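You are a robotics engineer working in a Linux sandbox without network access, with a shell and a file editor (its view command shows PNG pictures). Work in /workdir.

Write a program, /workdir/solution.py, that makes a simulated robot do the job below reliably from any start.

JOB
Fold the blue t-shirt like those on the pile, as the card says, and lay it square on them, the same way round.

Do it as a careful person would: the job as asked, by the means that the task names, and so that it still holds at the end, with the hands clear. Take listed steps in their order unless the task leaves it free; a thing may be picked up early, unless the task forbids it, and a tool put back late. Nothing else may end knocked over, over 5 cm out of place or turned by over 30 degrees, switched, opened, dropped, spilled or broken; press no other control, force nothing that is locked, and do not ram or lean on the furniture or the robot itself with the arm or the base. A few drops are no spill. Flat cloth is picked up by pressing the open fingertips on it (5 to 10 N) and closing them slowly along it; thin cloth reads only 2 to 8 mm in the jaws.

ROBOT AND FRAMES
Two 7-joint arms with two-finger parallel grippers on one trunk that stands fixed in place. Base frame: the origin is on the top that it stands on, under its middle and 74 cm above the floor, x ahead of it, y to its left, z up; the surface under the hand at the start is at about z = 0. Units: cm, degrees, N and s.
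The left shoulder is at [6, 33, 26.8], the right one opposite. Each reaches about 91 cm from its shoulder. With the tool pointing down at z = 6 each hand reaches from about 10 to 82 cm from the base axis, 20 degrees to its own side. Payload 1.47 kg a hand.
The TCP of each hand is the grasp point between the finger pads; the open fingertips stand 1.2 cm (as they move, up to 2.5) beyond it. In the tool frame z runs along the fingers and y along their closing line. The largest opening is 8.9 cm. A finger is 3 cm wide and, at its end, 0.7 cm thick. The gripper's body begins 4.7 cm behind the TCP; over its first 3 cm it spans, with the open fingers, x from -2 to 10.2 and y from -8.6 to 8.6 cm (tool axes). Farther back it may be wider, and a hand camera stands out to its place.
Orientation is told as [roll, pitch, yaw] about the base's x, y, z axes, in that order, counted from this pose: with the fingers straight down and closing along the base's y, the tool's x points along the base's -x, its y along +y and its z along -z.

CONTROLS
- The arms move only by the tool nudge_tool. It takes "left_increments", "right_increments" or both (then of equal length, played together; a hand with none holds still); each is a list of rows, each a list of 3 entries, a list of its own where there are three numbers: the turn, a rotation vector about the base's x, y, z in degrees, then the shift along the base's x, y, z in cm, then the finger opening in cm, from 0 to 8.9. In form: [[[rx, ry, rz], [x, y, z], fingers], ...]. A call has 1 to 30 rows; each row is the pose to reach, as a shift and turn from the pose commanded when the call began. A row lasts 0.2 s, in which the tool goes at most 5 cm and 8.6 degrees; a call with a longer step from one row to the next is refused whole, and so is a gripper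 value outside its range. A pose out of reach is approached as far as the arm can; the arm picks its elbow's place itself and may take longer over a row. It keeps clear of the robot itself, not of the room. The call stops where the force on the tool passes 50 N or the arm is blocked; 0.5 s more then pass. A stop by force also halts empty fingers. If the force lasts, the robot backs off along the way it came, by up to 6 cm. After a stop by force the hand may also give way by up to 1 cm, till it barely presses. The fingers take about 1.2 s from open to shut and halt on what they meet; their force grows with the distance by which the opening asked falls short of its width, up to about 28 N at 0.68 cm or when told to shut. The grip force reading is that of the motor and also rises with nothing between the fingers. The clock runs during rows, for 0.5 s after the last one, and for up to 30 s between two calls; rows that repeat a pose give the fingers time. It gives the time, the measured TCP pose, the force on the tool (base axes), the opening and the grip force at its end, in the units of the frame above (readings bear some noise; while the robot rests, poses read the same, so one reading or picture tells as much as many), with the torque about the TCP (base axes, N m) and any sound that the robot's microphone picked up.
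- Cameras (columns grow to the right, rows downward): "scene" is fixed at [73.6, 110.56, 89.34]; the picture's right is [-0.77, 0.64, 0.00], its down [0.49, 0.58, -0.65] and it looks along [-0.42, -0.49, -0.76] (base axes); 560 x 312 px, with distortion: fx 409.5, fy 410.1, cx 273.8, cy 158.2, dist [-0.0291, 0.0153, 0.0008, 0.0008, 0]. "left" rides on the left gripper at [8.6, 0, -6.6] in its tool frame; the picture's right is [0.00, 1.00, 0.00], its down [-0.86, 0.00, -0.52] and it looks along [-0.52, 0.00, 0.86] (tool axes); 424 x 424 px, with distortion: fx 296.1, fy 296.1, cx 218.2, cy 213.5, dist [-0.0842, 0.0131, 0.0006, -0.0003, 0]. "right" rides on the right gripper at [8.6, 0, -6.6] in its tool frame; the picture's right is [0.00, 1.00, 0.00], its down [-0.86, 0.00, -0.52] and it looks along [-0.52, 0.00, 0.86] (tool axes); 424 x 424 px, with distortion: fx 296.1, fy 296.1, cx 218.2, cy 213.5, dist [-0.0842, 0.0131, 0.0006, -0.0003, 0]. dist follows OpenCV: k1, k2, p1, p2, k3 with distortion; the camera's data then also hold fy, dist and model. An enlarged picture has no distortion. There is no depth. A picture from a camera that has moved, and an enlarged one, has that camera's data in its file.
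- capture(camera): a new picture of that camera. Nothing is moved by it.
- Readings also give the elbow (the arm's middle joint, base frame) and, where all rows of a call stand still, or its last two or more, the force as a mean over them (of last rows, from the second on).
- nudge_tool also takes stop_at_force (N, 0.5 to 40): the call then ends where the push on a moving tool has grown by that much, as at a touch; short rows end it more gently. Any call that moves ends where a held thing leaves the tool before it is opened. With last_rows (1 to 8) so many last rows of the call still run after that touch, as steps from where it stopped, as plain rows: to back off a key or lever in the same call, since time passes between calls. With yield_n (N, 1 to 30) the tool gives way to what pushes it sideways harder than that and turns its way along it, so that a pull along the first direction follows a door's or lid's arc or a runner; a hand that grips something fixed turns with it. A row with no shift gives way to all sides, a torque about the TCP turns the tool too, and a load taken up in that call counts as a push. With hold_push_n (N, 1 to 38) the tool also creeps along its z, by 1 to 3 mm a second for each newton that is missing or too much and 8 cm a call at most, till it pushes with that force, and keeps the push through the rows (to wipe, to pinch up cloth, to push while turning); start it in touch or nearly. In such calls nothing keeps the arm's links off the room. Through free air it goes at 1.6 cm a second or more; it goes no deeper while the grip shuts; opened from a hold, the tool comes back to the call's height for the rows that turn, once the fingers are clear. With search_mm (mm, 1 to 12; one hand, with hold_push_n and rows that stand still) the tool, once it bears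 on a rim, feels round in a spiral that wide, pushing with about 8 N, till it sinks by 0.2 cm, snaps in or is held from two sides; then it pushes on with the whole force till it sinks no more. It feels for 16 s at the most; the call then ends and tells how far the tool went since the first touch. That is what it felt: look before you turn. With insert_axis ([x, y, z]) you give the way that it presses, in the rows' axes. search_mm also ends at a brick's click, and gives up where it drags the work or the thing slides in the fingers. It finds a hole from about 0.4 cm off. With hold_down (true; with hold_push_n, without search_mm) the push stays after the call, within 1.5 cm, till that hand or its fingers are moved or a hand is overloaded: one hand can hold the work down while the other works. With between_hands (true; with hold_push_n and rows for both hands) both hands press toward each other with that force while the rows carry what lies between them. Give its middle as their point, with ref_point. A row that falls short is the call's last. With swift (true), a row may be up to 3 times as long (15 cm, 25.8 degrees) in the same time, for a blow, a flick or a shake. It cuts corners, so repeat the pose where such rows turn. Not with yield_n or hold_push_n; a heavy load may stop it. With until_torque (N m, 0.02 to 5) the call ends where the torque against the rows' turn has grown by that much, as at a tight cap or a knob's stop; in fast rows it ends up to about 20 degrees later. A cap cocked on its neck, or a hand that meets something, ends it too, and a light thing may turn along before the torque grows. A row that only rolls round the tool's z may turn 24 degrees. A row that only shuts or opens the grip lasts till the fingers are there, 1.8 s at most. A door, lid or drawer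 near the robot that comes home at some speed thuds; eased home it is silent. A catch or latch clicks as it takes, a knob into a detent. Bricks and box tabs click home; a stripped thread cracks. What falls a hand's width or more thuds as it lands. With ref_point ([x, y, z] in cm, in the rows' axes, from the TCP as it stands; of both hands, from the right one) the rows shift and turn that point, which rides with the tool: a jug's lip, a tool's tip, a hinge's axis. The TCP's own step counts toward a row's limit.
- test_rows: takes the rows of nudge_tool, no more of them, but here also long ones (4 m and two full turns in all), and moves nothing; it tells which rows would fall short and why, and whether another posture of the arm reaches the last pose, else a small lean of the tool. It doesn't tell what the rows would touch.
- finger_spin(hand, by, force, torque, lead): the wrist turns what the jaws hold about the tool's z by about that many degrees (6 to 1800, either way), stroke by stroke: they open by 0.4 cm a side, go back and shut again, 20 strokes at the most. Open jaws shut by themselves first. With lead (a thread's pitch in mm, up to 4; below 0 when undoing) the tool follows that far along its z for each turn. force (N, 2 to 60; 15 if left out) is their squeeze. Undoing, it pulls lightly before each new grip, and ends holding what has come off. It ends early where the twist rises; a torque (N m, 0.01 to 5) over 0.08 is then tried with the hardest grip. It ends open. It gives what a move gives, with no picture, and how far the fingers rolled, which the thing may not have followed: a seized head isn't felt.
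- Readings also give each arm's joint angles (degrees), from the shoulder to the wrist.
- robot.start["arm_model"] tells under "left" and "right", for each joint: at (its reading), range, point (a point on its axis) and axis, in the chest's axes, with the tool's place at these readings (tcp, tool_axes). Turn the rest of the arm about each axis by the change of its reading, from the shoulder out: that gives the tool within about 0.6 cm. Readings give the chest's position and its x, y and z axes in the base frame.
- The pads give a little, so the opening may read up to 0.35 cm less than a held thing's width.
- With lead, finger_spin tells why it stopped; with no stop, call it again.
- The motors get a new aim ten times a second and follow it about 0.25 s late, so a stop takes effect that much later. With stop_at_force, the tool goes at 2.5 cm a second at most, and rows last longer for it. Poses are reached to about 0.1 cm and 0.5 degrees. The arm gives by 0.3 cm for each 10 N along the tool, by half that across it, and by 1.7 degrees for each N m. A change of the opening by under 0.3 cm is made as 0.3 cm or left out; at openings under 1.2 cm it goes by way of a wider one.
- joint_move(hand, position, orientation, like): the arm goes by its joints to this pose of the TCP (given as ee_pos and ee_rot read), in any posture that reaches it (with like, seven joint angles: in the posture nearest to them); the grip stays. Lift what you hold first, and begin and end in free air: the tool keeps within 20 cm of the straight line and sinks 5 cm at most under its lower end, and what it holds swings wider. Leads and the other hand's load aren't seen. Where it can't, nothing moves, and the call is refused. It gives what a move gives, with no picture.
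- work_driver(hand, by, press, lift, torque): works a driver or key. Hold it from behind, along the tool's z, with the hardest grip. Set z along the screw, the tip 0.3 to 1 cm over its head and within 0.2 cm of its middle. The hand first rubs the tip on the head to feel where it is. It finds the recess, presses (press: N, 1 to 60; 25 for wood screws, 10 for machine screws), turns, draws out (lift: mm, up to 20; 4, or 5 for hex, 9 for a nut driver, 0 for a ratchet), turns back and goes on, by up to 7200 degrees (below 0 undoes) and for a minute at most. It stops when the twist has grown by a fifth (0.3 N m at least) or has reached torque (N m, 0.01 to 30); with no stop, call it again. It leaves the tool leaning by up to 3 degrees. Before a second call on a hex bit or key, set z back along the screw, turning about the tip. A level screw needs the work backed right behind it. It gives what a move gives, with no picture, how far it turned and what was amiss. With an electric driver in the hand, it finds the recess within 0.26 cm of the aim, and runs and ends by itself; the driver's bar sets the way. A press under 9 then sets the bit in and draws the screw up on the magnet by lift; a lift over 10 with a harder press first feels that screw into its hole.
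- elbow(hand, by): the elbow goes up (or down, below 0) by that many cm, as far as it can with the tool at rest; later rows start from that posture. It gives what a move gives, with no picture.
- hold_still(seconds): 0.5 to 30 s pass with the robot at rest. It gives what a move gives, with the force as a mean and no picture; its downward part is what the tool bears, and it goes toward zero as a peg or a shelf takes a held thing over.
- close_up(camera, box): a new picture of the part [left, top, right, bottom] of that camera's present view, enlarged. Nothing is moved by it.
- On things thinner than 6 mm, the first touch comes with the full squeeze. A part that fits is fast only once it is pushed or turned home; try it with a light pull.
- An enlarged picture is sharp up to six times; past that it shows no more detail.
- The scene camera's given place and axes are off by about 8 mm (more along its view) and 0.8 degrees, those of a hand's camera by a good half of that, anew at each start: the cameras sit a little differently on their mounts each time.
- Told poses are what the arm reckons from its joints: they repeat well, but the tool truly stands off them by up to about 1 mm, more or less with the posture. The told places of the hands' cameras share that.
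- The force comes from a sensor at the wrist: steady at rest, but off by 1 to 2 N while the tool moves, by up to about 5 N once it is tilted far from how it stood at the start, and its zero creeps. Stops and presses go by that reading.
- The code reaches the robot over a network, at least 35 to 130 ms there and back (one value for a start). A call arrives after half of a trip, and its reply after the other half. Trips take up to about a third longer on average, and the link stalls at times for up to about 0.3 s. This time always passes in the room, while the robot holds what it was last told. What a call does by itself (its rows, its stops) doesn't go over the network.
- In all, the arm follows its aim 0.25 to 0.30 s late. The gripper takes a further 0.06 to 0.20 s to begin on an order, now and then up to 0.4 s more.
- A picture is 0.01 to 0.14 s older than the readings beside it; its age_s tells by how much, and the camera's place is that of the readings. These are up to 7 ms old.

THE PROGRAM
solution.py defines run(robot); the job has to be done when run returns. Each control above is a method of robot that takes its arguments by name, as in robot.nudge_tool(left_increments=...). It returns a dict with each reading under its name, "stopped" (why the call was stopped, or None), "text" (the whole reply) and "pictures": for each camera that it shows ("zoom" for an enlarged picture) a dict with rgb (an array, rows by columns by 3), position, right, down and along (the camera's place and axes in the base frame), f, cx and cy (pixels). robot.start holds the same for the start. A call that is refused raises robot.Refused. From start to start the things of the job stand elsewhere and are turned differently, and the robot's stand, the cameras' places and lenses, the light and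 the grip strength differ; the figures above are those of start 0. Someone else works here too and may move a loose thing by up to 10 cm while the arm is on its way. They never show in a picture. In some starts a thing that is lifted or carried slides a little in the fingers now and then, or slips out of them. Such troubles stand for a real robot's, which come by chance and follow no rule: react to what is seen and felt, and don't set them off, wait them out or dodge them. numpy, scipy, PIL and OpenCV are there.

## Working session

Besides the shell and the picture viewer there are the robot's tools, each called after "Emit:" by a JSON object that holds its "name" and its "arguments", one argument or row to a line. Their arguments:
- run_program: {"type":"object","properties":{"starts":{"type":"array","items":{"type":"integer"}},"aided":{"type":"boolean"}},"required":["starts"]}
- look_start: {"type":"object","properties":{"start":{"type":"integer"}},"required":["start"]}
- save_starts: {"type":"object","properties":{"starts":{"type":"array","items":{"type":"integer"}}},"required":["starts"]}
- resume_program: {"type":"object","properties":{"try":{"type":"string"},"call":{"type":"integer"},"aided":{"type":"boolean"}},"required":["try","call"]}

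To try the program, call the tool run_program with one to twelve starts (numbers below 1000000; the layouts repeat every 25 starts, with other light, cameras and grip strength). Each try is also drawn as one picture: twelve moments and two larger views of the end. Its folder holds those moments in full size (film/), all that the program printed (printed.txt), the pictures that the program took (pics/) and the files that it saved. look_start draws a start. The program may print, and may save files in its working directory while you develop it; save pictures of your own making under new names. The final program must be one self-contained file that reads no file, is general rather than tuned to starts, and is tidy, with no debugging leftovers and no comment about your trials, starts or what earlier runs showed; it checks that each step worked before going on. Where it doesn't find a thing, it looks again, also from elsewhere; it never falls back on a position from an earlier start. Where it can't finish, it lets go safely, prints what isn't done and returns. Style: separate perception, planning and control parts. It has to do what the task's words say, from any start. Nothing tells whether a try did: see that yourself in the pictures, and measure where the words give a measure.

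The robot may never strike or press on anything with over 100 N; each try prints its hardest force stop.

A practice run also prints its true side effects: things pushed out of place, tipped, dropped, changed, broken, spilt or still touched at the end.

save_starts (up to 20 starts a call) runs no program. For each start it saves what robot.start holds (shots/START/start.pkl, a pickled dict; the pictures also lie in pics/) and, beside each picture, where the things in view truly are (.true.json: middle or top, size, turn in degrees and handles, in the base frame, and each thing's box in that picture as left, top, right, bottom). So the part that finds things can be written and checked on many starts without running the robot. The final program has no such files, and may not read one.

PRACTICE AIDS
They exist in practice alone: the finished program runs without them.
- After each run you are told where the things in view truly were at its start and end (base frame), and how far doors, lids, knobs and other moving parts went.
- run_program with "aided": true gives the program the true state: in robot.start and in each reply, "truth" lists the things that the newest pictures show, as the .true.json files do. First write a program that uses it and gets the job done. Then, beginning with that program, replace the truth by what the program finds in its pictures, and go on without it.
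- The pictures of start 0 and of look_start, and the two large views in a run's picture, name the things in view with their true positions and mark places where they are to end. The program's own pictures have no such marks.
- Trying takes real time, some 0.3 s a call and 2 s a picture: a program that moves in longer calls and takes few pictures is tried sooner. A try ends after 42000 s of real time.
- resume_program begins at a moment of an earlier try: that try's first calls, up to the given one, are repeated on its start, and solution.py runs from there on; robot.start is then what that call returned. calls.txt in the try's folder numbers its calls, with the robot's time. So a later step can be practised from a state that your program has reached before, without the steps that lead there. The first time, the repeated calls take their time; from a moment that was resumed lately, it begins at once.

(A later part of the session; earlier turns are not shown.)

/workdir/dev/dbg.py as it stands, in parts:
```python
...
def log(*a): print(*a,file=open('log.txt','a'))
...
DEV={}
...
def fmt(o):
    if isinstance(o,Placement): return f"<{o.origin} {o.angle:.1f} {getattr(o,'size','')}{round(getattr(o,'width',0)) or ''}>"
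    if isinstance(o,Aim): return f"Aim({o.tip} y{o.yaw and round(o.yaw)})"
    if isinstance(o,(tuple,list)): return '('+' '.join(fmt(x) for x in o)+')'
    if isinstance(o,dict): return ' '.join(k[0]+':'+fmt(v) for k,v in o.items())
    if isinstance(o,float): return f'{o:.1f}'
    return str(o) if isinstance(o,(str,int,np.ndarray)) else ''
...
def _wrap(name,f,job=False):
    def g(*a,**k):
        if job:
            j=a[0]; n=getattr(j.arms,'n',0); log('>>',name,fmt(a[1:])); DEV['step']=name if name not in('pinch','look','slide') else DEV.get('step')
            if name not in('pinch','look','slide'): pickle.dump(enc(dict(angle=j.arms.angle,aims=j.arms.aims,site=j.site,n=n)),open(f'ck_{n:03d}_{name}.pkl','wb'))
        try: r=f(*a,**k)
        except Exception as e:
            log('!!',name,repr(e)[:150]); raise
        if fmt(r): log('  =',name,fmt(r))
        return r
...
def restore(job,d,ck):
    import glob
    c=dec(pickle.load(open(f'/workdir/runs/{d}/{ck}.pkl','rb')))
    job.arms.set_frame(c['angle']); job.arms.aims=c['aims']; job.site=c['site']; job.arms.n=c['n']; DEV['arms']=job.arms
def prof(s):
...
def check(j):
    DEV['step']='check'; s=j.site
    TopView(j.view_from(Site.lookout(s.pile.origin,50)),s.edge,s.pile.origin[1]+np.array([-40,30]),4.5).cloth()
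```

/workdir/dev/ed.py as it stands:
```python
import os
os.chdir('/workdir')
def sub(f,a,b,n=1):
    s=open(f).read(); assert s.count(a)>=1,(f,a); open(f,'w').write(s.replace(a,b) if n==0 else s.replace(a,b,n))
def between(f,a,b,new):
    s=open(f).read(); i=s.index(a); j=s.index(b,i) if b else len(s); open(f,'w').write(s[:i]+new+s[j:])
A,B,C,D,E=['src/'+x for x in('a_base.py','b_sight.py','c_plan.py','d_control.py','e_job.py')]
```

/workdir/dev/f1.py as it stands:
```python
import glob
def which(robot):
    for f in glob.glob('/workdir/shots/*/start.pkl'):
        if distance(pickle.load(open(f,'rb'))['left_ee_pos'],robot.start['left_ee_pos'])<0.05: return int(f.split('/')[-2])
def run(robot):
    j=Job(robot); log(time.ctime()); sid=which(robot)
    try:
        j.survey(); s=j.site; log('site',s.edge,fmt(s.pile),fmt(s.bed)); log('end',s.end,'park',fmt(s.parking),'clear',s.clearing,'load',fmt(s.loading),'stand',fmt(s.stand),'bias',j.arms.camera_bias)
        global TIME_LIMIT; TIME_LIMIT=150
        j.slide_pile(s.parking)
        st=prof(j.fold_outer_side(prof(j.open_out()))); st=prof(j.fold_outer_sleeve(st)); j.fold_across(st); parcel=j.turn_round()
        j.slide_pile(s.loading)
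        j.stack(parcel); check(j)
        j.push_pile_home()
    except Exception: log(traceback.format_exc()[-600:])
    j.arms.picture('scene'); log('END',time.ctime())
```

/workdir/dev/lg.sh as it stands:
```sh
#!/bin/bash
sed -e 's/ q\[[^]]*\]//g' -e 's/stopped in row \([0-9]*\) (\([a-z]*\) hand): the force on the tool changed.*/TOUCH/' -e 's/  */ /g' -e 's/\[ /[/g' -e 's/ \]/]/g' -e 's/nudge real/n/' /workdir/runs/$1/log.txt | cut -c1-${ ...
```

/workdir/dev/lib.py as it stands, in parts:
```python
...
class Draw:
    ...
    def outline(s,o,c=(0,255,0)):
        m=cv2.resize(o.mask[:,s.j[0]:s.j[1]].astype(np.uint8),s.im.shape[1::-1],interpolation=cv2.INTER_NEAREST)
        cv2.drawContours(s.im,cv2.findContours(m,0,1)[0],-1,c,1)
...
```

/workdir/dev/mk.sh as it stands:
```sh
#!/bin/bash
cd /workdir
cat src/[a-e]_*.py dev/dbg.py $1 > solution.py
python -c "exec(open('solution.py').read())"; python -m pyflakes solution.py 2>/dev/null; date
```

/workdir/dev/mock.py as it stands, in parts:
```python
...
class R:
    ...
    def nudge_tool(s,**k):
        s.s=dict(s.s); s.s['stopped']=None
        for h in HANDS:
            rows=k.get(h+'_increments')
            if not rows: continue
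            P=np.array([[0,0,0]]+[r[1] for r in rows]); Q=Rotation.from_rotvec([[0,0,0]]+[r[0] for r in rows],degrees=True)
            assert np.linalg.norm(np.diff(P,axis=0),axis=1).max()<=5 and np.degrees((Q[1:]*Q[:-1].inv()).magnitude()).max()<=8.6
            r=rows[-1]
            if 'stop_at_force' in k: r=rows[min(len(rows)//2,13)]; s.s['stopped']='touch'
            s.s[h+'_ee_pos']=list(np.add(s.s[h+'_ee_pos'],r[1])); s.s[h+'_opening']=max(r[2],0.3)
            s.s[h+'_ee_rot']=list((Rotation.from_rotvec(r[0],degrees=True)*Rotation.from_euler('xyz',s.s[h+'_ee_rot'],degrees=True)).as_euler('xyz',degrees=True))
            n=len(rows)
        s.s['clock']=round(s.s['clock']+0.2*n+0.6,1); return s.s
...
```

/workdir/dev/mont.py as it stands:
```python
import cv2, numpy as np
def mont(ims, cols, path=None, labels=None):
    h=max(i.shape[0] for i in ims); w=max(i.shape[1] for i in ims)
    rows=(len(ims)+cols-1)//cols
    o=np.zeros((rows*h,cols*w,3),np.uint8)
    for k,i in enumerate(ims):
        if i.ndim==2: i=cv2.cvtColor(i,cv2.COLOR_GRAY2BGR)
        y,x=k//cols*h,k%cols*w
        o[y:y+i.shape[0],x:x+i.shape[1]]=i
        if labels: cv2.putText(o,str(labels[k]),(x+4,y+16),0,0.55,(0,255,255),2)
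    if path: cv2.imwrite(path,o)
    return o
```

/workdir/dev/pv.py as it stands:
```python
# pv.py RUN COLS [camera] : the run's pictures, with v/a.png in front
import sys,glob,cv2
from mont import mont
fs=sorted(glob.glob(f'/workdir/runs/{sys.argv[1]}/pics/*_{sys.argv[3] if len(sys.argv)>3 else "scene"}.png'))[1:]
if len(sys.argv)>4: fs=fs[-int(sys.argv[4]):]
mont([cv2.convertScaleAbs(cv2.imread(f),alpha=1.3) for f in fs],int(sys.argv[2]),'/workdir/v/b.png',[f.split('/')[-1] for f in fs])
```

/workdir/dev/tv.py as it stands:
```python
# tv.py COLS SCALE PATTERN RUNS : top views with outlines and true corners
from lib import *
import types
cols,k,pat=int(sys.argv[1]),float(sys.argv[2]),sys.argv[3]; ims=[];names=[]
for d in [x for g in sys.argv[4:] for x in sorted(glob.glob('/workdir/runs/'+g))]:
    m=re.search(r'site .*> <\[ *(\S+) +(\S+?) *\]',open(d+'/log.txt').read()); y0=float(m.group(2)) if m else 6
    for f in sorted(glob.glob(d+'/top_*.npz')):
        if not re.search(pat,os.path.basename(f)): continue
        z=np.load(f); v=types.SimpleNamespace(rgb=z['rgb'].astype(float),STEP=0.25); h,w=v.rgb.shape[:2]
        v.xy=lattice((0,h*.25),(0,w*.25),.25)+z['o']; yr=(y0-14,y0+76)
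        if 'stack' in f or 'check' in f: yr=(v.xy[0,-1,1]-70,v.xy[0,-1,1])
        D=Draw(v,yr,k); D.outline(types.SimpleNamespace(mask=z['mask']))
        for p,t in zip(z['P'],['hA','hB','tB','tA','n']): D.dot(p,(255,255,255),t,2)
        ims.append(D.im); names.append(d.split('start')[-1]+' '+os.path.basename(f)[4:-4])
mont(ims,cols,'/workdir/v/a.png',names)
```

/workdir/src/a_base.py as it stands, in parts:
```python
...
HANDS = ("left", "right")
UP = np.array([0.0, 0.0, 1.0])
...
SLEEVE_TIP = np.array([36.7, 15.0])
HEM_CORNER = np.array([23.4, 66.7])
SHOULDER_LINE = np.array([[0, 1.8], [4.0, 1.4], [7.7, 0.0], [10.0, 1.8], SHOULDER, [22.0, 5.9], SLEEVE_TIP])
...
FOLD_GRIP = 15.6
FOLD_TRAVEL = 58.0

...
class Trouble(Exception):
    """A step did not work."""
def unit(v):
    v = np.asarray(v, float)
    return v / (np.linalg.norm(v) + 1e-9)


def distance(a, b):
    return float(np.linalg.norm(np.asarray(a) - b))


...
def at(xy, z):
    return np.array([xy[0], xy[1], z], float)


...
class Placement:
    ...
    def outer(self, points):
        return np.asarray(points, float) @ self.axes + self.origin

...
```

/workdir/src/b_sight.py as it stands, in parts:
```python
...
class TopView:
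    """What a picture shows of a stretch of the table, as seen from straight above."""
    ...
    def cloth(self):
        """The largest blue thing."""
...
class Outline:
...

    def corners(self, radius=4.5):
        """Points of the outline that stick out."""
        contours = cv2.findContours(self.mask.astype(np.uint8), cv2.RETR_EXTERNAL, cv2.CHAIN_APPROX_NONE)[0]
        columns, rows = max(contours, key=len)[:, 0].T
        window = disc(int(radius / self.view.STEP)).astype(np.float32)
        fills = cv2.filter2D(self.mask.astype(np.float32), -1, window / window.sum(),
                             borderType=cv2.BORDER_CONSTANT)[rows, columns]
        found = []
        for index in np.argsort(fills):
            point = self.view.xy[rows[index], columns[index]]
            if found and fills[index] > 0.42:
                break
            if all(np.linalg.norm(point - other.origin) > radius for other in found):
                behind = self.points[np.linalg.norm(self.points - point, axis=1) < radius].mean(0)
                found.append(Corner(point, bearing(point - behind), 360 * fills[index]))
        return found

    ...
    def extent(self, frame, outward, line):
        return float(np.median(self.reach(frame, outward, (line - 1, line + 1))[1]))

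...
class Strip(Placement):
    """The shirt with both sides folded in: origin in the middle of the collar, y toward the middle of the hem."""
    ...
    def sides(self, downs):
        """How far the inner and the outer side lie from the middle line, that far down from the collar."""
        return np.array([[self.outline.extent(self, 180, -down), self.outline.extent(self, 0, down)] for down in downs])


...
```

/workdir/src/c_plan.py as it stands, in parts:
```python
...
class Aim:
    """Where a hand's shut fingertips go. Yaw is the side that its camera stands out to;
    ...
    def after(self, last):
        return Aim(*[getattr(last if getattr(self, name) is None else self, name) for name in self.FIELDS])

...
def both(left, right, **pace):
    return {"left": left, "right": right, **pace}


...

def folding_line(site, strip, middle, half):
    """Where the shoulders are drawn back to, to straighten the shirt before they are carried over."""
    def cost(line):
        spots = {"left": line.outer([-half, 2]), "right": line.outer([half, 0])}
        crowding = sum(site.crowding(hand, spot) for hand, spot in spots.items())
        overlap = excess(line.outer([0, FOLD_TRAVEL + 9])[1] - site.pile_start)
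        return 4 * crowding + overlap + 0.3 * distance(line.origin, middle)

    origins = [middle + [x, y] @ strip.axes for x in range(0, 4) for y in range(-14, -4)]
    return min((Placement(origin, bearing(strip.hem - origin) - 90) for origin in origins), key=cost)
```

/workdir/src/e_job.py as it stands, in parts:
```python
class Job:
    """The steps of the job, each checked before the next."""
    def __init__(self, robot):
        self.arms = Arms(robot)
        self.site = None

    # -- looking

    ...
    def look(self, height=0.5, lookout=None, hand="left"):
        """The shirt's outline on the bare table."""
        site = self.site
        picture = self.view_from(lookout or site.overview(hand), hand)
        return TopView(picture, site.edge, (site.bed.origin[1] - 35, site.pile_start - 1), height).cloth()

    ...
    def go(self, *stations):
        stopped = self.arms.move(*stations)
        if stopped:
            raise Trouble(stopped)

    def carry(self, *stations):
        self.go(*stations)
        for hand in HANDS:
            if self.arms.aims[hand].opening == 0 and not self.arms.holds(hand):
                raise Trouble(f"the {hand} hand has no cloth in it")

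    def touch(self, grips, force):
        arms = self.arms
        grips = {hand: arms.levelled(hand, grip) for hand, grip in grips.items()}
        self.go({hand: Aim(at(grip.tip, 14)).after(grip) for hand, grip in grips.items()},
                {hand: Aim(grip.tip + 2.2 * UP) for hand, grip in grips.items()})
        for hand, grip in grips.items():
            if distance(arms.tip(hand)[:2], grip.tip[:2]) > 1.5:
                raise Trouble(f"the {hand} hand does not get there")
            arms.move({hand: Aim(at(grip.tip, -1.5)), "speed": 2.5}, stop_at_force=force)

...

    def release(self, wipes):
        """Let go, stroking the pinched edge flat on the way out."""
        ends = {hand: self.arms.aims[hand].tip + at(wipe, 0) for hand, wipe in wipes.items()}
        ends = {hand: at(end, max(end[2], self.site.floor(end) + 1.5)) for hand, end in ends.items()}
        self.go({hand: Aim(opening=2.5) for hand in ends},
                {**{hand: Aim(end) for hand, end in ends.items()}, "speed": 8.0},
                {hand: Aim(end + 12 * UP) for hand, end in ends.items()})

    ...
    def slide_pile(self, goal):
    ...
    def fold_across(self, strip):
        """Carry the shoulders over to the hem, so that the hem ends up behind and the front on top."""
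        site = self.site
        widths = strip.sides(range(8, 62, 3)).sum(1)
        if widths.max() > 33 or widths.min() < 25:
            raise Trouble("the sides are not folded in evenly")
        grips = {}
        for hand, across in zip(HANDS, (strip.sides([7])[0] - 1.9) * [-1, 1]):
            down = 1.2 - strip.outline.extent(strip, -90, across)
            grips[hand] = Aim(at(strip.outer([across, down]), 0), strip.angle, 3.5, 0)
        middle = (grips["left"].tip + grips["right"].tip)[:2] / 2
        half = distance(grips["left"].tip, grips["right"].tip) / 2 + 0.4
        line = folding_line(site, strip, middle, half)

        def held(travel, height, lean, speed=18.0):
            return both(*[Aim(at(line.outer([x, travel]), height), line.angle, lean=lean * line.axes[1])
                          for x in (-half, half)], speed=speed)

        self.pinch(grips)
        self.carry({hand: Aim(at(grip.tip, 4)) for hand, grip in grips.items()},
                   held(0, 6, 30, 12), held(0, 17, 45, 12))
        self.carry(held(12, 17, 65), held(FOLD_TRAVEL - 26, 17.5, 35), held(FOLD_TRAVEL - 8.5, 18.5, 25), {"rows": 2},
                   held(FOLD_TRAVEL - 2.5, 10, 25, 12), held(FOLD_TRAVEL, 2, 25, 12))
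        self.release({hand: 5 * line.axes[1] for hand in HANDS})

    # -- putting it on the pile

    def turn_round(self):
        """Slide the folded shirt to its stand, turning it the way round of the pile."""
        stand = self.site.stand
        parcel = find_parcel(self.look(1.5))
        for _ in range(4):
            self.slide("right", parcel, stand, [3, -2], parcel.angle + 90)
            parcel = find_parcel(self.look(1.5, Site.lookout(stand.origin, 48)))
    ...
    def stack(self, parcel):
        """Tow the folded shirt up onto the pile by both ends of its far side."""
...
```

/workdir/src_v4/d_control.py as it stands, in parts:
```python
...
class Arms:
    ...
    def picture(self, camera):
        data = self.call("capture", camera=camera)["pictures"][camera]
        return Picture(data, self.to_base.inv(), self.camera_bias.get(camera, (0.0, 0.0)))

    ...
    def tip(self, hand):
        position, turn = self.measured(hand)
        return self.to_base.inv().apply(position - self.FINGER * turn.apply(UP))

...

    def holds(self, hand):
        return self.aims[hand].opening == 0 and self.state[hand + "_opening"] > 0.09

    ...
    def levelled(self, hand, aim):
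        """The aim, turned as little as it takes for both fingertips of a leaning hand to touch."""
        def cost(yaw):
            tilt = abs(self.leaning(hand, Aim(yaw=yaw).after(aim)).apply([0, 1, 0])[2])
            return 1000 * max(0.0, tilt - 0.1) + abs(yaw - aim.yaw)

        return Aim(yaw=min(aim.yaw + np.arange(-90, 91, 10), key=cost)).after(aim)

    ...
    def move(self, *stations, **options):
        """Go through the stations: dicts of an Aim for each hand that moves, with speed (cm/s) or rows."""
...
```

View /workdir/v/b.png

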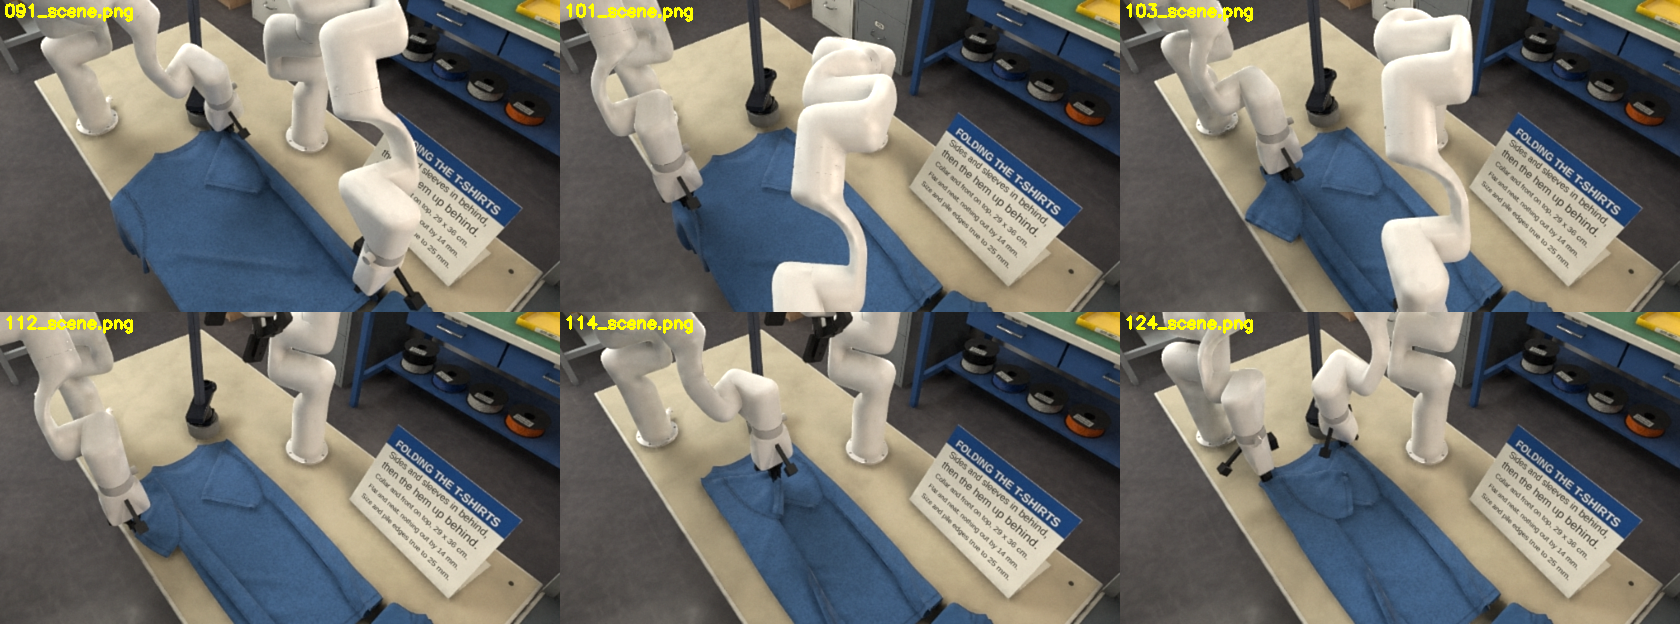

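```bash
cd /workdir && cat dev/e7.py | head -70; dev/lg.sh 012_start19 220 | head -50
```

```text
def ext(o): return 1.3*(o/8.9)**3.3
def pinch2(j,spots,force=5):
    a=j.arms
    a.move({h:Aim(at(p,14),y,o,l) for h,(p,y,o,l) in spots.items()},{h:Aim(at(v[0],j.floor(v[0])+2.2)) for h,v in spots.items()})
    for h,v in spots.items():
        a.move({h:Aim(at(v[0],-0.8)),'speed':2.5},stop_at_force=force)
    a.move({h:Aim(a.aims[h].tip+(0.5*ext(spots[h][2])-0.12)*UP) for h in spots},{h:Aim(opening=0) for h in spots})
def look(j,tag,x,y,park=True):
    a=j.arms
    st={'left':Aim([x,y,52],0,8.9,[-22,0])}
    if park: st['right']=j.park()
    a.move(st); p=a.picture('left'); snap(tag,p)
    u=np.clip(p.project([x,y,2]),130,294); z=a.close_up('left',[*(u-130),*(u+130)]); snap(tag+'z',z); truth(a,tag)
    xy=lattice((-20,45),(-10,110),0.3)
    pr=find_prints(p.colours(raised(xy,3.5)),xy,0.3); log('prints',[(q.origin,q.angle) for q in pr])
    return min(pr,key=lambda q:q.origin[1]),p
def run(robot):
    j=Job(robot); a=j.arms; log(time.ctime())
    a.set_frame(-45.27); j.Xe=35.53; j.pile=Placement([11.9,86.7],7.0); j.Y0=6
    a.aims={'left':Aim(a.tip('left'),0,8.9,[-18,0]),'right':j.park()}
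    sg={'left':-1,'right':1}; c={'left':np.array([4.9,14.2]),'right':np.array([29.0,15.3])}
    pinch2(j,{h:(c[h],0,3.5,0) for h in HANDS})
    m=(c['left']+c['right'])/2
    def both(p,z,l=0,ang=2.6,sp=18,w=12.6): return {**{h:Aim(at(p+sg[h]*w*heading(ang),z),lean=l*heading(ang+90)) for h in HANDS},'speed':sp}
    a.move(both(m,4),both(m+[3,-12],6,25,4,12),both(m+[3,-12],17,45,5,12)); a.picture('scene'); P=truth(a,'slid')
    d=heading(99); e=P[:2,:2].mean(0)+2*d
    a.move(both(e-42*d,17,65,6)); a.picture('scene')
    a.move(both(e-24*d,17.5,35,8)); a.picture('scene')
    a.move(both(e-8.5*d,18.5,25,9)); a.picture('scene'); truth(a,'over')
    a.move(both(e-2.5*d,10,25,9,12),both(e,2,25,9,12)); a.picture('scene')
    a.move({h:Aim(opening=2) for h in HANDS},both(e+5*d,1.7,25,9,8),both(e+5*d,14,0,9))
    q,p=look(j,'pack',17,42)
    f=q.outer([11,0]); g=np.array([20,10])
    a.move({'right':Aim(at(f,14),90,8.9,0)},{'right':Aim(at(f,2))}); a.move({'right':Aim(at(f,-1.5)),'speed':2.5},stop_at_force=2.5)
    z=a.tip('right')[2]
    a.move({'right':Aim(at(g,z),100),'speed':10},{'right':Aim(at(g,14))})
    q,p=look(j,'towed',19,22)
    sp={}
    for h,s in (('left',1),('right',-1)):
        t,o,sh=side_of(p,q,90*s,(6,13) if s>0 else (-13,-6),(8,20),2.0); o+=-np.tan(np.radians(t))*10.5*s; log('side',h,t,o,sh)
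        if sh<0.3: o=13.8
        sp[h]=(q.outer([-10.3,s*(o-1.7)]),q.angle+(0 if s>0 else 180),5.6,-25*s*q.axes[0])
    a.move({'left':Aim(at(sp['left'][0],20),*sp['left'][1:])})
    pinch2(j,sp); a.picture('scene')
    m=(sp['left'][0]+sp['right'][0])/2; w=np.linalg.norm(sp['left'][0]-m); a0=q.angle
    def hold(p,z,ang,pitch=0,sp=18): return {**{h:Aim(at(p+s*w*heading(ang+90),z),ang+(0 if s>0 else 180),lean=(pitch-25*s)*heading(ang)) for h,s in (('left',1),('right',-1))},'speed':sp}
    goal=j.pile.outer([-8.5,0])-[0,10.5]; pa=j.pile.angle; d=heading(pa)
    a.move(hold(m,8,a0),hold(m+14*q.axes[0],34,a0),hold(np.array([27,30]),37,-40),hold(np.array([28,50]),37,pa)); a.picture('scene'); truth(a,'hang')
    a.move(hold(goal+25*d-[0,2],35,pa,0,12),hold(goal+25*d-[0,2],31,pa,0,6)); a.picture('scene'); truth(a,'touch')
    a.move(hold(goal+11*d,23,pa,10,12),hold(goal+3*d,13,pa,20,12)); a.picture('scene'); snap('landz',a.picture('left'))
    a.move(hold(goal,5.6,pa,10,8)); a.picture('scene'); snap('landz',a.picture('left'))
    a.move({h:Aim(opening=3) for h in HANDS}); w+=5
    a.move({'left':hold(goal,6,pa,10,8)['left'],'right':hold(goal,4,pa,10,8)['right'],'speed':8},hold(goal,18,pa))
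    q,p=look(j,'laid',12,76); a.picture('scene')
    s=q.outer([-1,12.8]); g=j.pile.outer([1.1,12.8])
    pinch2(j,{'left':(s,q.angle,4,0)})
    a.move({'left':Aim(at(s,6))},{'left':Aim(at(g,6),pa),'speed':6}); j.release(['left'])
    look(j,'end',12,80,False); a.picture('scene')
Sun Jan 3 10:22:57 2027
#1 n 15 t=138.9 | l [4.8 14.2 2.2] F[-0.4 0.1 0.] o3.52 | r [28.9 15.4 2.3] F[-0.4 0.8 -0.1] o3.45 
#2 n 62 t=140.9 | l [5.1 14.2 0.5] F[-0.1 -0.6 2.6] o3.4 TOUCH
#3 n 73 t=142.7 | r [29. 15.4 0.5] F[-0.3 -0.6 2.2] o3.45 TOUCH
#4 n 228 t=148.4 | l [5.1 14.2 0.6] F[0.6 0. 3.7] o0.48 | r [29. 15.5 0.5] F[-0.2 0.2 5.5] o0.44 
#5 n 138 t=152.4 | l [7.3 1.6 16.8] F[0.4 0. -0.8] o0.23 | r [32.4 3.7 16.9] F[-0.2 -0.2 0.5] o0.39 
#6 capture scene
TRUTH slid [5. 54.6 0.2] [20.1 54.3 2.9] [14.6 8.1 9.7] [24.6 5.9 8.4] [20.9 -1.2 17.1] open 0.45 top 18.9 {}
#7 n 58 t=154.1 | l [6.2 13.7 17.] F[0.8 -0.2 -0.6] o0.23 | r [31.4 16.2 17.] F[0.4 -0.6 1.2] o0.37 
#8 capture scene
#9 n 90 t=156.7 | l [3.6 30.9 17.5] F[0.4 0. -0.4] o0.23 | r [28.4 34.4 17.5] F[-0.6 -0.3 -0.4] o0.37 
#10 capture scene
#11 n 64 t=158.5 | l [1.1 46.1 18.5] F[0.5 -0.2 -0.8] o0.23 | r [26. 49.9 18.5] F[-0.6 0.3 -0.2] o0.32 
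#12 capture scene
TRUTH over [5. 54.8 0.2] [20. 53.9 2.9] [21.8 48.5 1.6] [7.1 49.5 2.5] [14.6 44.6 19.1] open 0.24 top 21.1 {}
#13 n 80 t=160.9 | l [-0.2 54.5 2.] F[1.5 0.1 0.1] o0.23 | r [24.7 58.4 2.2] F[-0.8 -0.4 1.9] o0.32 
#14 capture scene
#15 n 86 t=164.3 | l [-0.9 59.3 14.] F[-0.1 -0. -0.3] o2.05 | r [23.8 63.4 13.6] F[-0.6 0.2 -0.3] o2.05 
#16 n 4 t=168.7 | l [17. 42. 52.] F[-0.3 -0. -0.9] o8.88 | r [55.2 -4.1 35.1] F[0. -0.1 -0.2] o8.88 
#17 capture left
#18 close_up left
TRUTH pack [5.1 54.8 0.2] [19.7 53.8 1.4] [21.8 48.5 0.5] [7.5 49.5 1.1] [12.4 60.8 0.2] open 0.29 top 5.1 {}
prints [(array([14.2, 45.1]), -79.27876646216382)]
#19 n 4 t=173.6 | r [16.4 34.4 2.2] F[0.2 0.2 -0.4] o8.88 
#20 n 42 t=175.7 | r [16.2 34.4 -0.4] F[0.1 0.6 1.8] o8.88 TOUCH
#21 n 132 t=179.6 | r [20. 9.9 13.9] F[0.2 0.6 -0.1] o8.88 
#22 n 3 t=183.0 | l [19. 22. 52.] F[-0. 0.4 0.] o8.88 | r [55.1 -3.9 35.] F[0.1 0.3 -0.2] o8.88 
#23 capture left
#24 close_up left
TRUTH towed [5. 28.8 0.2] [19.5 30.8 1.5] [22.5 26. 0.5] [8.4 24.1 1.1] [11. 36.1 0.2] open 0.29 top 5.0 {}
prints [(array([16.1, 20.9]), -67.61767551755378)]
side left -2.0753153108325244 13.61167247386761 0.8723404255319149
side right -0.325540698659301 13.98352272727274 0.6808510638297872
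#25 n 3 t=187.1 | l [23.2 35. 20.] F[-0.1 -0.1 -0.2] o5.59 
#26 n 21 t=191.5 | l [23.1 35. 2.1] F[0.3 -0.3 0.4] o5.59 | r [0.8 25.7 2.2] F[0.1 0.8 0.9] o5.63 
#27 n 60 t=193.1 | l [23.2 35. 0.8] F[-0.1 0.1 2.2] o5.63 TOUCH
#28 n 51 t=194.4 | r [0.7 25.8 1.4] F[0. -0.1 3.7] o5.63 TOUCH
#29 n 131 t=197.0 | l [23.1 34.9 1.] F[-3.7 -1.4 7.1] o0.76 | r [1.2 26.1 1.6] F[4.3 2.5 7.] o0.71 
#30 capture scene
#31 n 204 t=202.5 | l [26.7 61.9 36.7] F[0.4 -5.2 -0.5] o0.64 | r [29.1 37.8 36.6] F[-0.9 5.9 -0.7] o0.69 
#32 capture scene
TRUTH hang [26. 38.7 29.2] [26.8 32.6 0.2] [22.9 61.8 19.8] [30.8 42.3 31.3] [22.8 51.3 35.5] open 0.12 top 38.8 {}
#33 n 113 t=206.1 | l [26.8 88.4 31.1] F[0.2 -4.2 0.3] o0.64 | r [29.8 64.2 30.9] F[-0.6 4.4 0.2] o0.69 
#34 capture scene
TRUTH touch [26.2 66.2 23.4] [28.5 54.3 0.2] [23. 88.4 14.3] [31.4 69.4 25.5] [23.4 78. 29.] open 0.13 top 33.1 {}
#35 n 120 t=209.7 | l [4.8 87.6 13.] F[0.4 -4. -0.2] o0.64 | r [8.1 63.5 13.1] F[-0.2 4.5 2.2] o0.64 
#36 capture scene
#37 capture left
#38 n 48 t=211.4 | l [2. 87.2 5.7] F[0.4 -4. 0.4] o0.64 | r [5. 63.3 5.7] F[-0.3 3.7 2.] o0.64 
#39 capture scene
```

```bash
cd /workdir && cat runs/023_start13/calls.txt | tail -12 | cut -c1-150; grep -h -A4 '>> pinch' runs/01[3-9]*/log.txt runs/02*/log.txt | grep -o 'real [0-9]* t=.*' | grep -E ' o0\.[0-9]+ ' | sed -e 's/ q\[[^]]*\]//g' -e 's/  */ /g' | awk '{print}' | grep -oE '[0-9.-]+ ?\] F\[[^]]*\] o0\.[0-9]+' | awk '{print $1,$(NF-1),$NF}' | sort -k3 | awk '{printf "%s | ", $0}' | cut -c1-3500
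```

```text
87 221.9 s capture
88 225.9 s nudge_tool
89 226.0 s capture
90 228.7 s nudge_tool
91 232.7 s nudge_tool
92 233.9 s joint_move
93 234.0 s capture
94 238.9 s nudge_tool
95 240.6 s nudge_tool
96 242.3 s nudge_tool
97 248.2 s nudge_tool
98 248.3 s capture
0.4] 3.1] o0.0 | 4. 1.4] o0.0 | 4.4] -0.4] o0.0 | 4.] 0.7] o0.0 | 0.4] 5.4] o0.08 | 0.5] 2.7] o0.18 | 0.9] 2.4] o0.2 | 0.3] 2.9] o0.21 | 0.5] ] o0.21 | 0.8] 4.2] o0.21 | 0.2] 3.5] o0.22 | 0.2] 4.3] o0.24 | 0.3] 6.2] o0.24 | 0.7] 1.4] o0.24 | 0.3] 2.7] o0.25 | 0.4] 3.8] o0.27 | 0.4] 5.9] o0.27 | 0.2] 2.9] o0.28 | 0.2] 4.2] o0.28 | 0.4] 3.5] o0.28 | 0.3] 4.4] o0.29 | 0.4] 3.4] o0.29 | 0.7] 3.6] o0.29 | 4.2] 4.3] o0.29 | 0.4] 3.7] o0.3 | 0.4] ] o0.3 | 0.7] 0.7] o0.3 | 0.2] 3.6] o0.31 | 0.2] 4.4] o0.31 | 0.3] 7.1] o0.31 | 0.4] 2.6] o0.31 | 0.4] 3.7] o0.31 | 0.4] 3.7] o0.31 | 0.7] 2.9] o0.31 | 0.8] 4.3] o0.31 | 0.3] 2.4] o0.32 | 0.3] 3.5] o0.32 | 0.3] 3.6] o0.32 | 0.4] 3.6] o0.32 | 0.4] 4.3] o0.32 | 0.6] ] o0.32 | 0.2] 3.1] o0.33 | 0.2] 4.9] o0.33 | 0.3] 4.4] o0.33 | 0.4] 3.1] o0.33 | 0.4] 3.3] o0.33 | 0.4] 3.4] o0.33 | 0.5] 2.4] o0.33 | 0.2] 4.3] o0.35 | 0.2] ] o0.35 | 0.3] 2.6] o0.35 | 0.3] 4.1] o0.35 | 0.3] ] o0.35 | 0.4] 5.1] o0.35 | 0.5] 3.6] o0.35 | 1.8] -0.2] o0.35 | 1.9] 0.3] o0.35 | 0.2] 3.6] o0.36 | 0.2] 4.8] o0.36 | 0.3] 1.6] o0.36 | 0.3] 4.5] o0.36 | 0.3] 5.2] o0.36 | 0.3] ] o0.36 | 0.3] ] o0.36 | 0.4] 3.1] o0.36 | 0.4] 3.6] o0.36 | 0.4] 3.7] o0.36 | 0.4] 4.1] o0.36 | 0.9] ] o0.36 | 1.9] ] o0.36 | 0.5] 2.9] o0.37 | 1. 2.8] o0.37 | 0.2] 7.6] o0.39 | 0.3] 3.2] o0.39 | 0.4] 5.2] o0.39 | 0.4] 6.5] o0.39 | 0.5] 1.9] o0.39 | 0.5] 3.8] o0.39 | 1.9] ] o0.39 | 0.2] 4.5] o0.4 | 0.2] 4.6] o0.4 | 0.3] 2.7] o0.4 | 0.3] 2.9] o0.4 | 0.3] 3.4] o0.4 | 0.3] 3.7] o0.4 | 0.3] 4.4] o0.4 | 0.3] ] o0.4 | 0.4] 6.4] o0.4 | 0.5]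 3.8] o0.4 | 0.5] 5.9] o0.4 | 0.2] 2.5] o0.41 | 0.2] 3.4] o0.41 | 0.2] 4.4] o0.41 | 0.2] 5.4] o0.41 | 0.2] 5.4] o0.41 | 0.3] 3.2] o0.41 | 0.4] 3.5] o0.41 | 0.4] ] o0.41 | 0.2] 2.9] o0.43 | 0.5] 5.6] o0.43 | 0.7] 3.4] o0.43 | 0.2] 4.1] o0.44 | 0.2] 4.7] o0.44 | 0.3] 1.8] o0.44 | 0.3] 4.2] o0.44 | 0.3] 4.6] o0.44 | 0.4] 4.7] o0.44 | 0.4] ] o0.44 | 0.2] 3.8] o0.45 | 0.2] 4.7] o0.45 | 0.2] 4.7] o0.45 | 0.2] 4.7] o0.45 | 0.5] 3.7] o0.45 | 0.5] 5.7] o0.45 | 2.1] 0.3] o0.45 | 0.2] 4.3] o0.47 | 0.3] 3.6] o0.47 | 0.3] 3.9] o0.47 | 0.3] 3.9] o0.47 | 0.3] 4.5] o0.47 | 0.5] 7.4] o0.47 | 0.6] 3.5] o0.47 | 1.9] 3.2] o0.47 | 0.2] 4.2] o0.48 | 0.2] 6.8] o0.48 | 0.5] 3.2] o0.48 | 0.7] 5.7] o0.48 | 1.1] 6.6] o0.48 | 0.5] 3.9] o0.49 | 0.2] 4.1] o0.52 | 0.2] 4.8] o0.52 | 0.2] 4.9] o0.53 | 0.3] 4.8] o0.53 | 0.3] 6.3] o0.53 | 0.7] 5.3] o0.55 | 0.7] 5.2] o0.63 | 0.3] 2.9] o0.64 | 0.5] 4.8] o0.65 | 0.8] 6.3] o0.72 | 
```

```bash
cd /workdir/dev && cat > /tmp/e4.py <<'EOF'
from ed import *
sub(A,"HEM_CORNER = np.array([23.4, 66.7])","HEM_CORNER = np.array([23.7, 67.5])")
sub(B,"    def corners(self, radius=4.5):",'''    def inward(self, xy):
        """The way from that spot into the cloth."""
        nearest = np.argsort(np.linalg.norm(self.points - xy, axis=1))[:1200]
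        return unit(self.points[nearest].mean(0) - xy)

    def corners(self, radius=4.5):''')
between(C,"def folding_line","","")
s=open(C).read().rstrip()+"\n"; open(C,'w').write(s)
sub(E,"        self.site = None\n","        self.site = None\n        self.outline = None\n")
sub(E,"        return TopView(picture, site.edge, (site.bed.origin[1] - 35, site.pile_start - 1), height).cloth()","        self.outline = TopView(picture, site.edge, (site.bed.origin[1] - 35, site.pile_start - 1), height).cloth()\n        return self.outline")
between(E,"    def touch(self","    def release",'''    def touch(self, grips, force, approach=14.0):
        arms = self.arms
        grips = {hand: arms.levelled(hand, grip) for hand, grip in grips.items()}
        self.go({hand: Aim(grip.tip + approach * UP).after(grip) for hand, grip in grips.items()},
                {hand: Aim(grip.tip + 2.2 * UP) for hand, grip in grips.items()})
        for hand, grip in grips.items():
            if distance(arms.tip(hand)[:2], grip.tip[:2]) > 1.5:
                raise Trouble(f"the {hand} hand does not get there")
            arms.move({hand: Aim(at(grip.tip, -1.5)), "speed": 2.5}, stop_at_force=force)

    def pinch(self, grips, thickness=0.15):
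        """Pinch up that much cloth; a hand that gets less tries again farther in."""
        arms = self.arms
        for approach in (14.0, 4.0, 4.0):
            self.touch(grips, 5.0, approach)
            self.go({hand: Aim(arms.aims[hand].tip - 0.14 * UP) for hand in grips},
                    {hand: Aim(opening=0) for hand in grips})
            grips = {hand: Aim(grip.tip + at(self.outline.inward(grip.tip[:2]), 0)).after(grip)
                     for hand, grip in grips.items() if not arms.holds(hand, thickness)}
            if not grips:
                return
            self.go({hand: Aim(arms.aims[hand].tip + 0.5 * UP, opening=grip.opening) for hand, grip in grips.items()})
        raise Trouble("the fingers get no hold of the cloth")

''')
sub(D,'''    def holds(self, hand):
        return self.aims[hand].opening == 0 and self.state[hand + "_opening"] > 0.09''','''    def holds(self, hand, thickness=0.09):
        return self.aims[hand].opening == 0 and self.state[hand + "_opening"] > thickness''')
between(E,"        grips = {}\n        for hand, across in zip","    # -- putting",'''        spots = {hand: np.array([across, 1.8 - strip.outline.extent(strip, -90, across)])
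                 for hand, across in zip(HANDS, (strip.sides([7])[0] - 2.0) * [-1, 1])}
        start = np.mean([down for _, down in spots.values()])
        travel = 2 * (FOLD_LENGTH - start) - FOLD_LOSS

        def held(gone, height, lean, speed=18.0):
            mirroring = 1 - 2 * gone / travel
            return both(*[Aim(at(strip.outer([1.03 * across, start + gone + mirroring * (down - start)]), height),
                              strip.angle, lean=lean * strip.axes[1]) for across, down in spots.values()], speed=speed)

        self.pinch({hand: Aim(at(strip.outer(spot), 0), strip.angle, 3.8, 0) for hand, spot in spots.items()}, 0.3)
        self.carry(held(0, 5, 10, 12), held(0, 17, 45, 12))
        self.carry(held(12, 17, 65), held(travel - 26, 17.5, 35), held(travel - 8.5, 18.5, 25), {"rows": 2},
                   held(travel - 2.5, 10, 25, 12), held(travel, 2, 25, 12))
        self.release({hand: 5 * strip.axes[1] for hand in HANDS})

''')
sub(A,"FOLD_TRAVEL = 58.0","FOLD_LENGTH = 36.0\nFOLD_LOSS = 5.3")
sub('dev/dbg.py',"job.site=c['site'];","job.site=c['site']; job.arms.camera_bias=c.get('bias',{'left':np.array([0.8,0])});")
sub('dev/dbg.py',"site=j.site,n=n)","site=j.site,n=n,bias=j.arms.camera_bias)")
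EOF
PYTHONPATH=. python /tmp/e4.py; cd /workdir; ls runs/023_start13/ck*; dev/mk.sh dev/f1.py; python dev/mock.py 13; grep -v '^#' /tmp/mock/log.txt | tail -4 | cut -c1-160
cat > dev/r1.py <<'EOF'
def run(robot):
    j=Job(robot); log(time.ctime()); restore(j,'023_start13','ck_093_fold_across'); s=j.site; a=j.arms; e=s.edge
    log('site',s.edge,fmt(s.pile),fmt(s.bed)); DEV['step']='x'
    try:
        j.fold_across(Strip(j.look(1.0),s.bed)); parcel=j.turn_round()
        j.slide_pile(s.loading)
        j.stack(parcel); check(j)
        a.picture('scene')
    except Exception: log(traceback.format_exc()[-600:])
    log('END',time.ctime())
EOF
dev/mk.sh dev/r1.py
```

```text
runs/023_start13/ck_063_spread.pkl
runs/023_start13/ck_065_lay_out.pkl
runs/023_start13/ck_072_fold_outer_side.pkl
runs/023_start13/ck_083_fold_outer_sleeve.pkl
runs/023_start13/ck_093_fold_across.pkl
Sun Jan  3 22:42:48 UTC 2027
    raise Trouble("the fingers get no hold of the cloth")
Trouble: the fingers get no hold of the cloth

END Sun Jan  3 22:42:49 2027
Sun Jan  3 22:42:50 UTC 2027
```

```bash
cd /workdir && sed -i 's/max(r\[2\],0.3)/max(r[2],0.62)/' dev/mock.py && dev/mk.sh dev/f1.py; python dev/mock.py 13; grep -v '^#' /tmp/mock/log.txt | tail -4 | cut -c1-160; dev/mk.sh dev/r1.py
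```

```text
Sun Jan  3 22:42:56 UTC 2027
>> stack (<[15.1 30.9] -0.0 [35.8 27.8]>)
>> pinch (l:Aim([ 6.3 42.8  0.8] y0) r:Aim([30.4 42.8  0.8] y0))
>> push_pile_home ()
END Sun Jan  3 22:42:57 2027
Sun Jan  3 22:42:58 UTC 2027
```

Emit:
{"name": "resume_program", "arguments": {
  "try": "023_start13",
  "call": 93,
  "aided": true
}}

```text
start 13: the program ran to its end; ended at 352 s after 48 calls; force stops 0; side effects: esd pile was pushed out of place; picture: runs/024_start13/film.png
truly, at the start (base frame, cm): blue t-shirt middle [23.1, 12.2, 4.3], its own corners (two of the hem, then the upper outer ends) [[26.0, 9.7, 0.2], [25.2, 4.4, 0.2], [14.4, 12.1, 0.1], [27.7, 24.9, 0.1]], the middle of its top edge [23.7, 12.4, 0.9], 13% lying open; folding card middle [32.1, 62.2, 10.7], turned 40.0 degrees; folded blue t-shirt middle [55.2, 37.7, 2.9], turned 51.0 degrees; folded blue t-shirt middle [54.0, 38.9, 0.9], turned 48.0 degrees
truly, at the end (base frame, cm): blue t-shirt middle [47.3, 18.6, 4.8], its own corners (two of the hem, then the upper outer ends) [[34.9, 15.0, 3.7], [41.9, 14.6, 4.7], [41.5, 22.4, 4.3], [35.3, 15.0, 0.7]], the middle of its top edge [33.4, 35.2, 4.1], 35% lying open
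```

```bash
cd /workdir; dev/lg.sh 024_start13 190 ; python dev/tv.py 3 1.7 '.*' '024_start13'; python dev/pv.py 024_start13 3
```

```text
Sun Jan 3 22:52:38 2027
site 36.47443745927089 <[12.3 90.7] 2.5 > <[10.5 5.5] 0.0 >
#94 n 1 t=234.9 | l [15.5 45.5 56.] F[0.1 0.1 0.4] o8.85 | r [58.7 -15. 35.1] F[0.3 -0.1 0.3] o8.85 
#95 pic left TRUTH [5.9 74.1 1.1] [22.7 72.6 2.] [6.3 20.3 1.8] [14.2 22.4 0.5] [13. 7.1 0.2] open 0.57 top 3.0 
 = find_collar (<[12.5 5.7] -1.5 > 0.3)
>> fold_across (<[12.5 5.7] -0.6 >)
>> pinch (l:Aim([-1.2 10.9 0.] y-1) r:Aim([24.1 9.1 0.] y-1) 0.3)
#96 n 5 t=239.1 | l [-1.2 10.9 2.2] F[0.6 -0.1 0.4] o3.75 | r [24.1 9.1 2.1] F[0.4 -0.1 0.4] o3.75 
#97 n 13 t=240.7 | l [-1. 10.8 0.9] F[0.8 0.1 3.3] o3.75 TOUCH
#98 n 26 t=242.8 | r [24.1 9.1 0.3] F[0. -0.6 4.] o3.8 TOUCH
#99 n 29 t=245.1 | l [-1. 10.8 0.8] F[0.3 0.3 2.1] o0.28 | r [24. 9.3 0.4] F[0.3 0.4 9.2] o0.6 
#100 n 17 t=246.5 | l [-1.1 10.8 1.3] F[0.1 -0.1 0.4] o3.75 
#101 n 13 t=247.6 | l [-0.4 11.5 2.2] F[0.1 -0.1 0.9] o3.75 
#102 n 20 t=249.2 | l [-0.2 11.4 0.9] F[0.7 -0.4 3.2] o3.75 TOUCH
#103 n 22 t=250.8 | l [-0.2 11.5 0.8] F[-0.2 0.8 4.3] o0.35 
#104 n 51 t=254.4 | l [-1.6 10.9 17.] F[1.3 0.9 0.6] o0.33 | r [24.4 9.1 17.] F[-0.1 0.1 0.] o0.53 
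#105 pic scene TRUTH [3.7 64.2 1.] [16.6 63.3 1.] [7.1 15.2 10.2] [13. 13.3 7.5] [13.6 7.1 18.1] open 0.49 top 19.9 
#106 n 89 t=261.2 | l [-0.9 67.5 1.9] F[0.8 0.2 1.2] o0.33 | r [25. 68.8 2.2] F[-0.3 0.1 1.8] o0.45 
#107 pic scene TRUTH [3.8 64.2 0.7] [16.3 63.2 0.7] [18. 60.1 0.9] [8.5 66.4 0.3] [14.6 65.8 3.] open 0.28 top 4.8 PILE [12.4 90.6] 3.3
#108 n 21 t=262.8 | l [-1. 69.9 2.] F[-0.1 0.1 1.1] o2.52 | r [25.2 70.2 1.9] F[0.1 -1. 2.9] o2.55 right hand out of reach, approached as far as the arm can: row 3 (row 3: the arm is stretch
>> turn_round ()
#109 n 31 t=269.6 | l [15.4 45.6 56.1] F[-0.3 0.4 0.6] o8.88 | r [58.6 -14.8 34.9] F[-0.1 -0.3 0.4] o8.88 
#110 pic left TRUTH [3.8 64.3 0.7] [16.4 63.4 0.7] [18.1 60.2 0.9] [8.5 66.6 0.3] [16.5 67.7 3.2] open 0.3 top 5.9 
 = find_parcel <[11.7 55.3] -92.1 [35.5 30.4]>
>> slide (right <[11.7 55.3] -92.1 [35.5 30.4]> <[17.5 18.5] 0.0 > (3 -2) -2.1)
#111 n 4 t=275.1 | r [9.6 52.4 2.3] F[-0.4 -0.1 0.2] o8.88 
#112 n 19 t=277.2 | r [9.8 52.4 -0.3] F[0.1 0.1 1.9] o8.88 TOUCH
#113 n 63 t=282.2 | r [20.4 16.8 -0.8] F[-0.5 1.8 7.5] o8.95 
#114 n 10 t=283.7 | r [20.5 16.6 13.7] F[0.2 -0.2 0.2] o8.88 
#115 n 2 t=286.9 | l [17.5 18.5 48.] F[-0.3 -0.3 0.5] o8.88 | r [58.7 -15.1 35.] F[0.1 -0.5 0.3] o8.88 
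#116 joint real 1 t=288.7 | l [17.4 18.5 48.] F[-0.1 -0.1 0.3] o8.88 
#117 pic left TRUTH [7.2 11.6 0.8] [9. 23.7 0.7] [12.2 25.2 0.9] [5.2 16.5 0.5] [-2.6 23.2 0.2] open 0.32 top 5.7 
 = find_parcel <[15.7 18.9] -4.6 [37.6 30.1]>
 = turn_round <[15.7 18.9] -4.6 [37.6 30.1]>
>> slide_pile (<[15. 50.] 0.0 >)
#118 n 3 t=293.6 | l [12.4 90.6 50.2] F[-0.8 -0.1 0.5] o8.88 | r [58.7 -15.1 35.1] F[0.1 -0.1 0.2] o8.88 
#119 joint real 2 t=296.4 | l [12.4 90.7 50.] F[-0.5 -0.6 0.5] o8.88 
#120 pic left TRUTH [7.2 11.6 0.8] [9. 23.7 0.7] [12.2 25.2 0.9] [5.2 16.5 0.5] [-2.6 23.2 0.2] open 0.32 top 5.7 
#121 n 1 t=298.3 | l [12.3 72.6 58.] F[-0.8 -0.4 0.7] o8.88 | r [58.7 -14.9 35.] F[0.1 -0.2 0.4] o8.88 
#122 pic left TRUTH [7.2 11.6 0.8] [9. 23.7 0.7] [12.2 25.2 0.9] [5.2 16.5 0.5] [-2.6 23.2 0.2] open 0.32 top 5.7 
 = find_pile <[12.3 90.6] 2.4 >
>> slide (left <[12.3 90.6] 2.4 > <[15. 50.] 0.0 > (-0.5 -3) 92.4)
#123 n 3 t=304.5 | l [12. 87.7 6.1] F[-0.4 -0. 0.7] o8.88 
#124 n 2 t=307.0 | l [12. 87.6 2.6] F[0. -0.1 0.6] o8.88 TOUCH
#125 n 9 t=312.3 | l [14.6 47.3 2.3] F[-0.8 4.3 7.3] o8.93 
#126 n 3 t=313.7 | l [14.4 47. 13.7] F[-0.4 0.4 0.2] o8.88 
#127 n 2 t=317.9 | l [15. 50. 49.9] F[-0.1 -0.4 0.6] o8.88 | r [58.7 -14.9 35.] F[0.1 -0.3 0.5] o8.88 
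#128 pic left TRUTH [7.2 11.6 0.8] [9. 23.7 0.7] [12.2 25.2 0.9] [5.2 16.5 0.5] [-2.6 23.2 0.2] open 0.32 top 5.7 
 = find_pile <[15. 50.4] 2.5 >
>> stack (<[15.7 18.9] -4.6 [37.6 30.1]>)
>> pinch (l:Aim([7. 32.4 0.8] y-5) r:Aim([32.9 31. 0.8] y-5))
#129 n 2 t=321.9 | l [7. 32.3 3.1] F[-0.1 -0.6 0.2] o4.55 | r [32.9 31. 3.] F[0.4 0. 0.6] o4.55 
#130 n 7 t=323.1 | l [7. 32.4 2.6] F[-0.4 -0.4 0.9] o4.53 TOUCH
#131 n 19 t=325.1 | r [33. 31.1 0.8] F[-0.1 -0.5 3.3] o4.55 TOUCH
#132 n 77 t=331.3 | l [7. 32.4 2.5] F[-0.3 -0. 0.6] o0.35 | r [33. 31.2 0.9] F[-0.3 -0.6 6.6] o0.65 
#133 n 38 t=334.7 | l [5.7 49.1 18.9] F[-0.3 -0.4 -0.1] o0.35 | r [31.6 49.3 18.7] F[-0.3 -0.6 -0.5] o0.47 
#134 pic scene TRUTH [13.1 30.5 1.2] [18.2 34.9 2.1] [14.4 36.2 5.4] [12.2 36. 0.3] [-0. 42.8 6.9] open 0.26 top 21.2 PILE [15.1 50.4] 2.3
#135 n 35 t=337.7 | l [4.8 61.2 6.2] F[0.2 -0.8 0.3] o0.35 | r [30.7 63.1 6.2] F[-0.5 -1.1 0.7] o0.45 
#136 pic scene TRUTH [13.9 35.4 3.7] [19.1 40.1 4.7] [13.3 45.3 4.3] [14.2 35.6 0.7] [-1.5 48.6 4.1] open 0.34 top 8.3 PILE [15.1 50.4] 2.3
#137 n 22 t=340.8 | l [4.6 65.1 18.] F[-0.5 -0.2 0.5] o2.48 | r [30.5 67.1 18.1] F[0.1 -0.4 -0.1] o2.45 
#138 n 3 t=346.9 | l [15. 50.4 50.] F[-0.8 -0.3 0.8] o8.88 | r [58.6 -14.9 35.] F[-0.1 0.1 0.2] o8.85 
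#139 joint real 3 t=351.8 | r [58.7 -15. 35.1] F[0.1 -0.1 0.1] o8.85 
#140 pic left TRUTH [13.9 35.4 3.7] [19.1 40.1 4.7] [13.3 45.3 4.3] [14.2 35.6 0.7] [-1.5 48.5 4.1] open 0.35 top 8.1 
#141 pic scene TRUTH [13.9 35.4 3.7] [19.1 40.1 4.7] [13.3 45.3 4.3] [14.2 35.6 0.7] [-1.5 48.5 4.1] open 0.35 top 8.1 
END Sun Jan 3 23:03:59 2027
```

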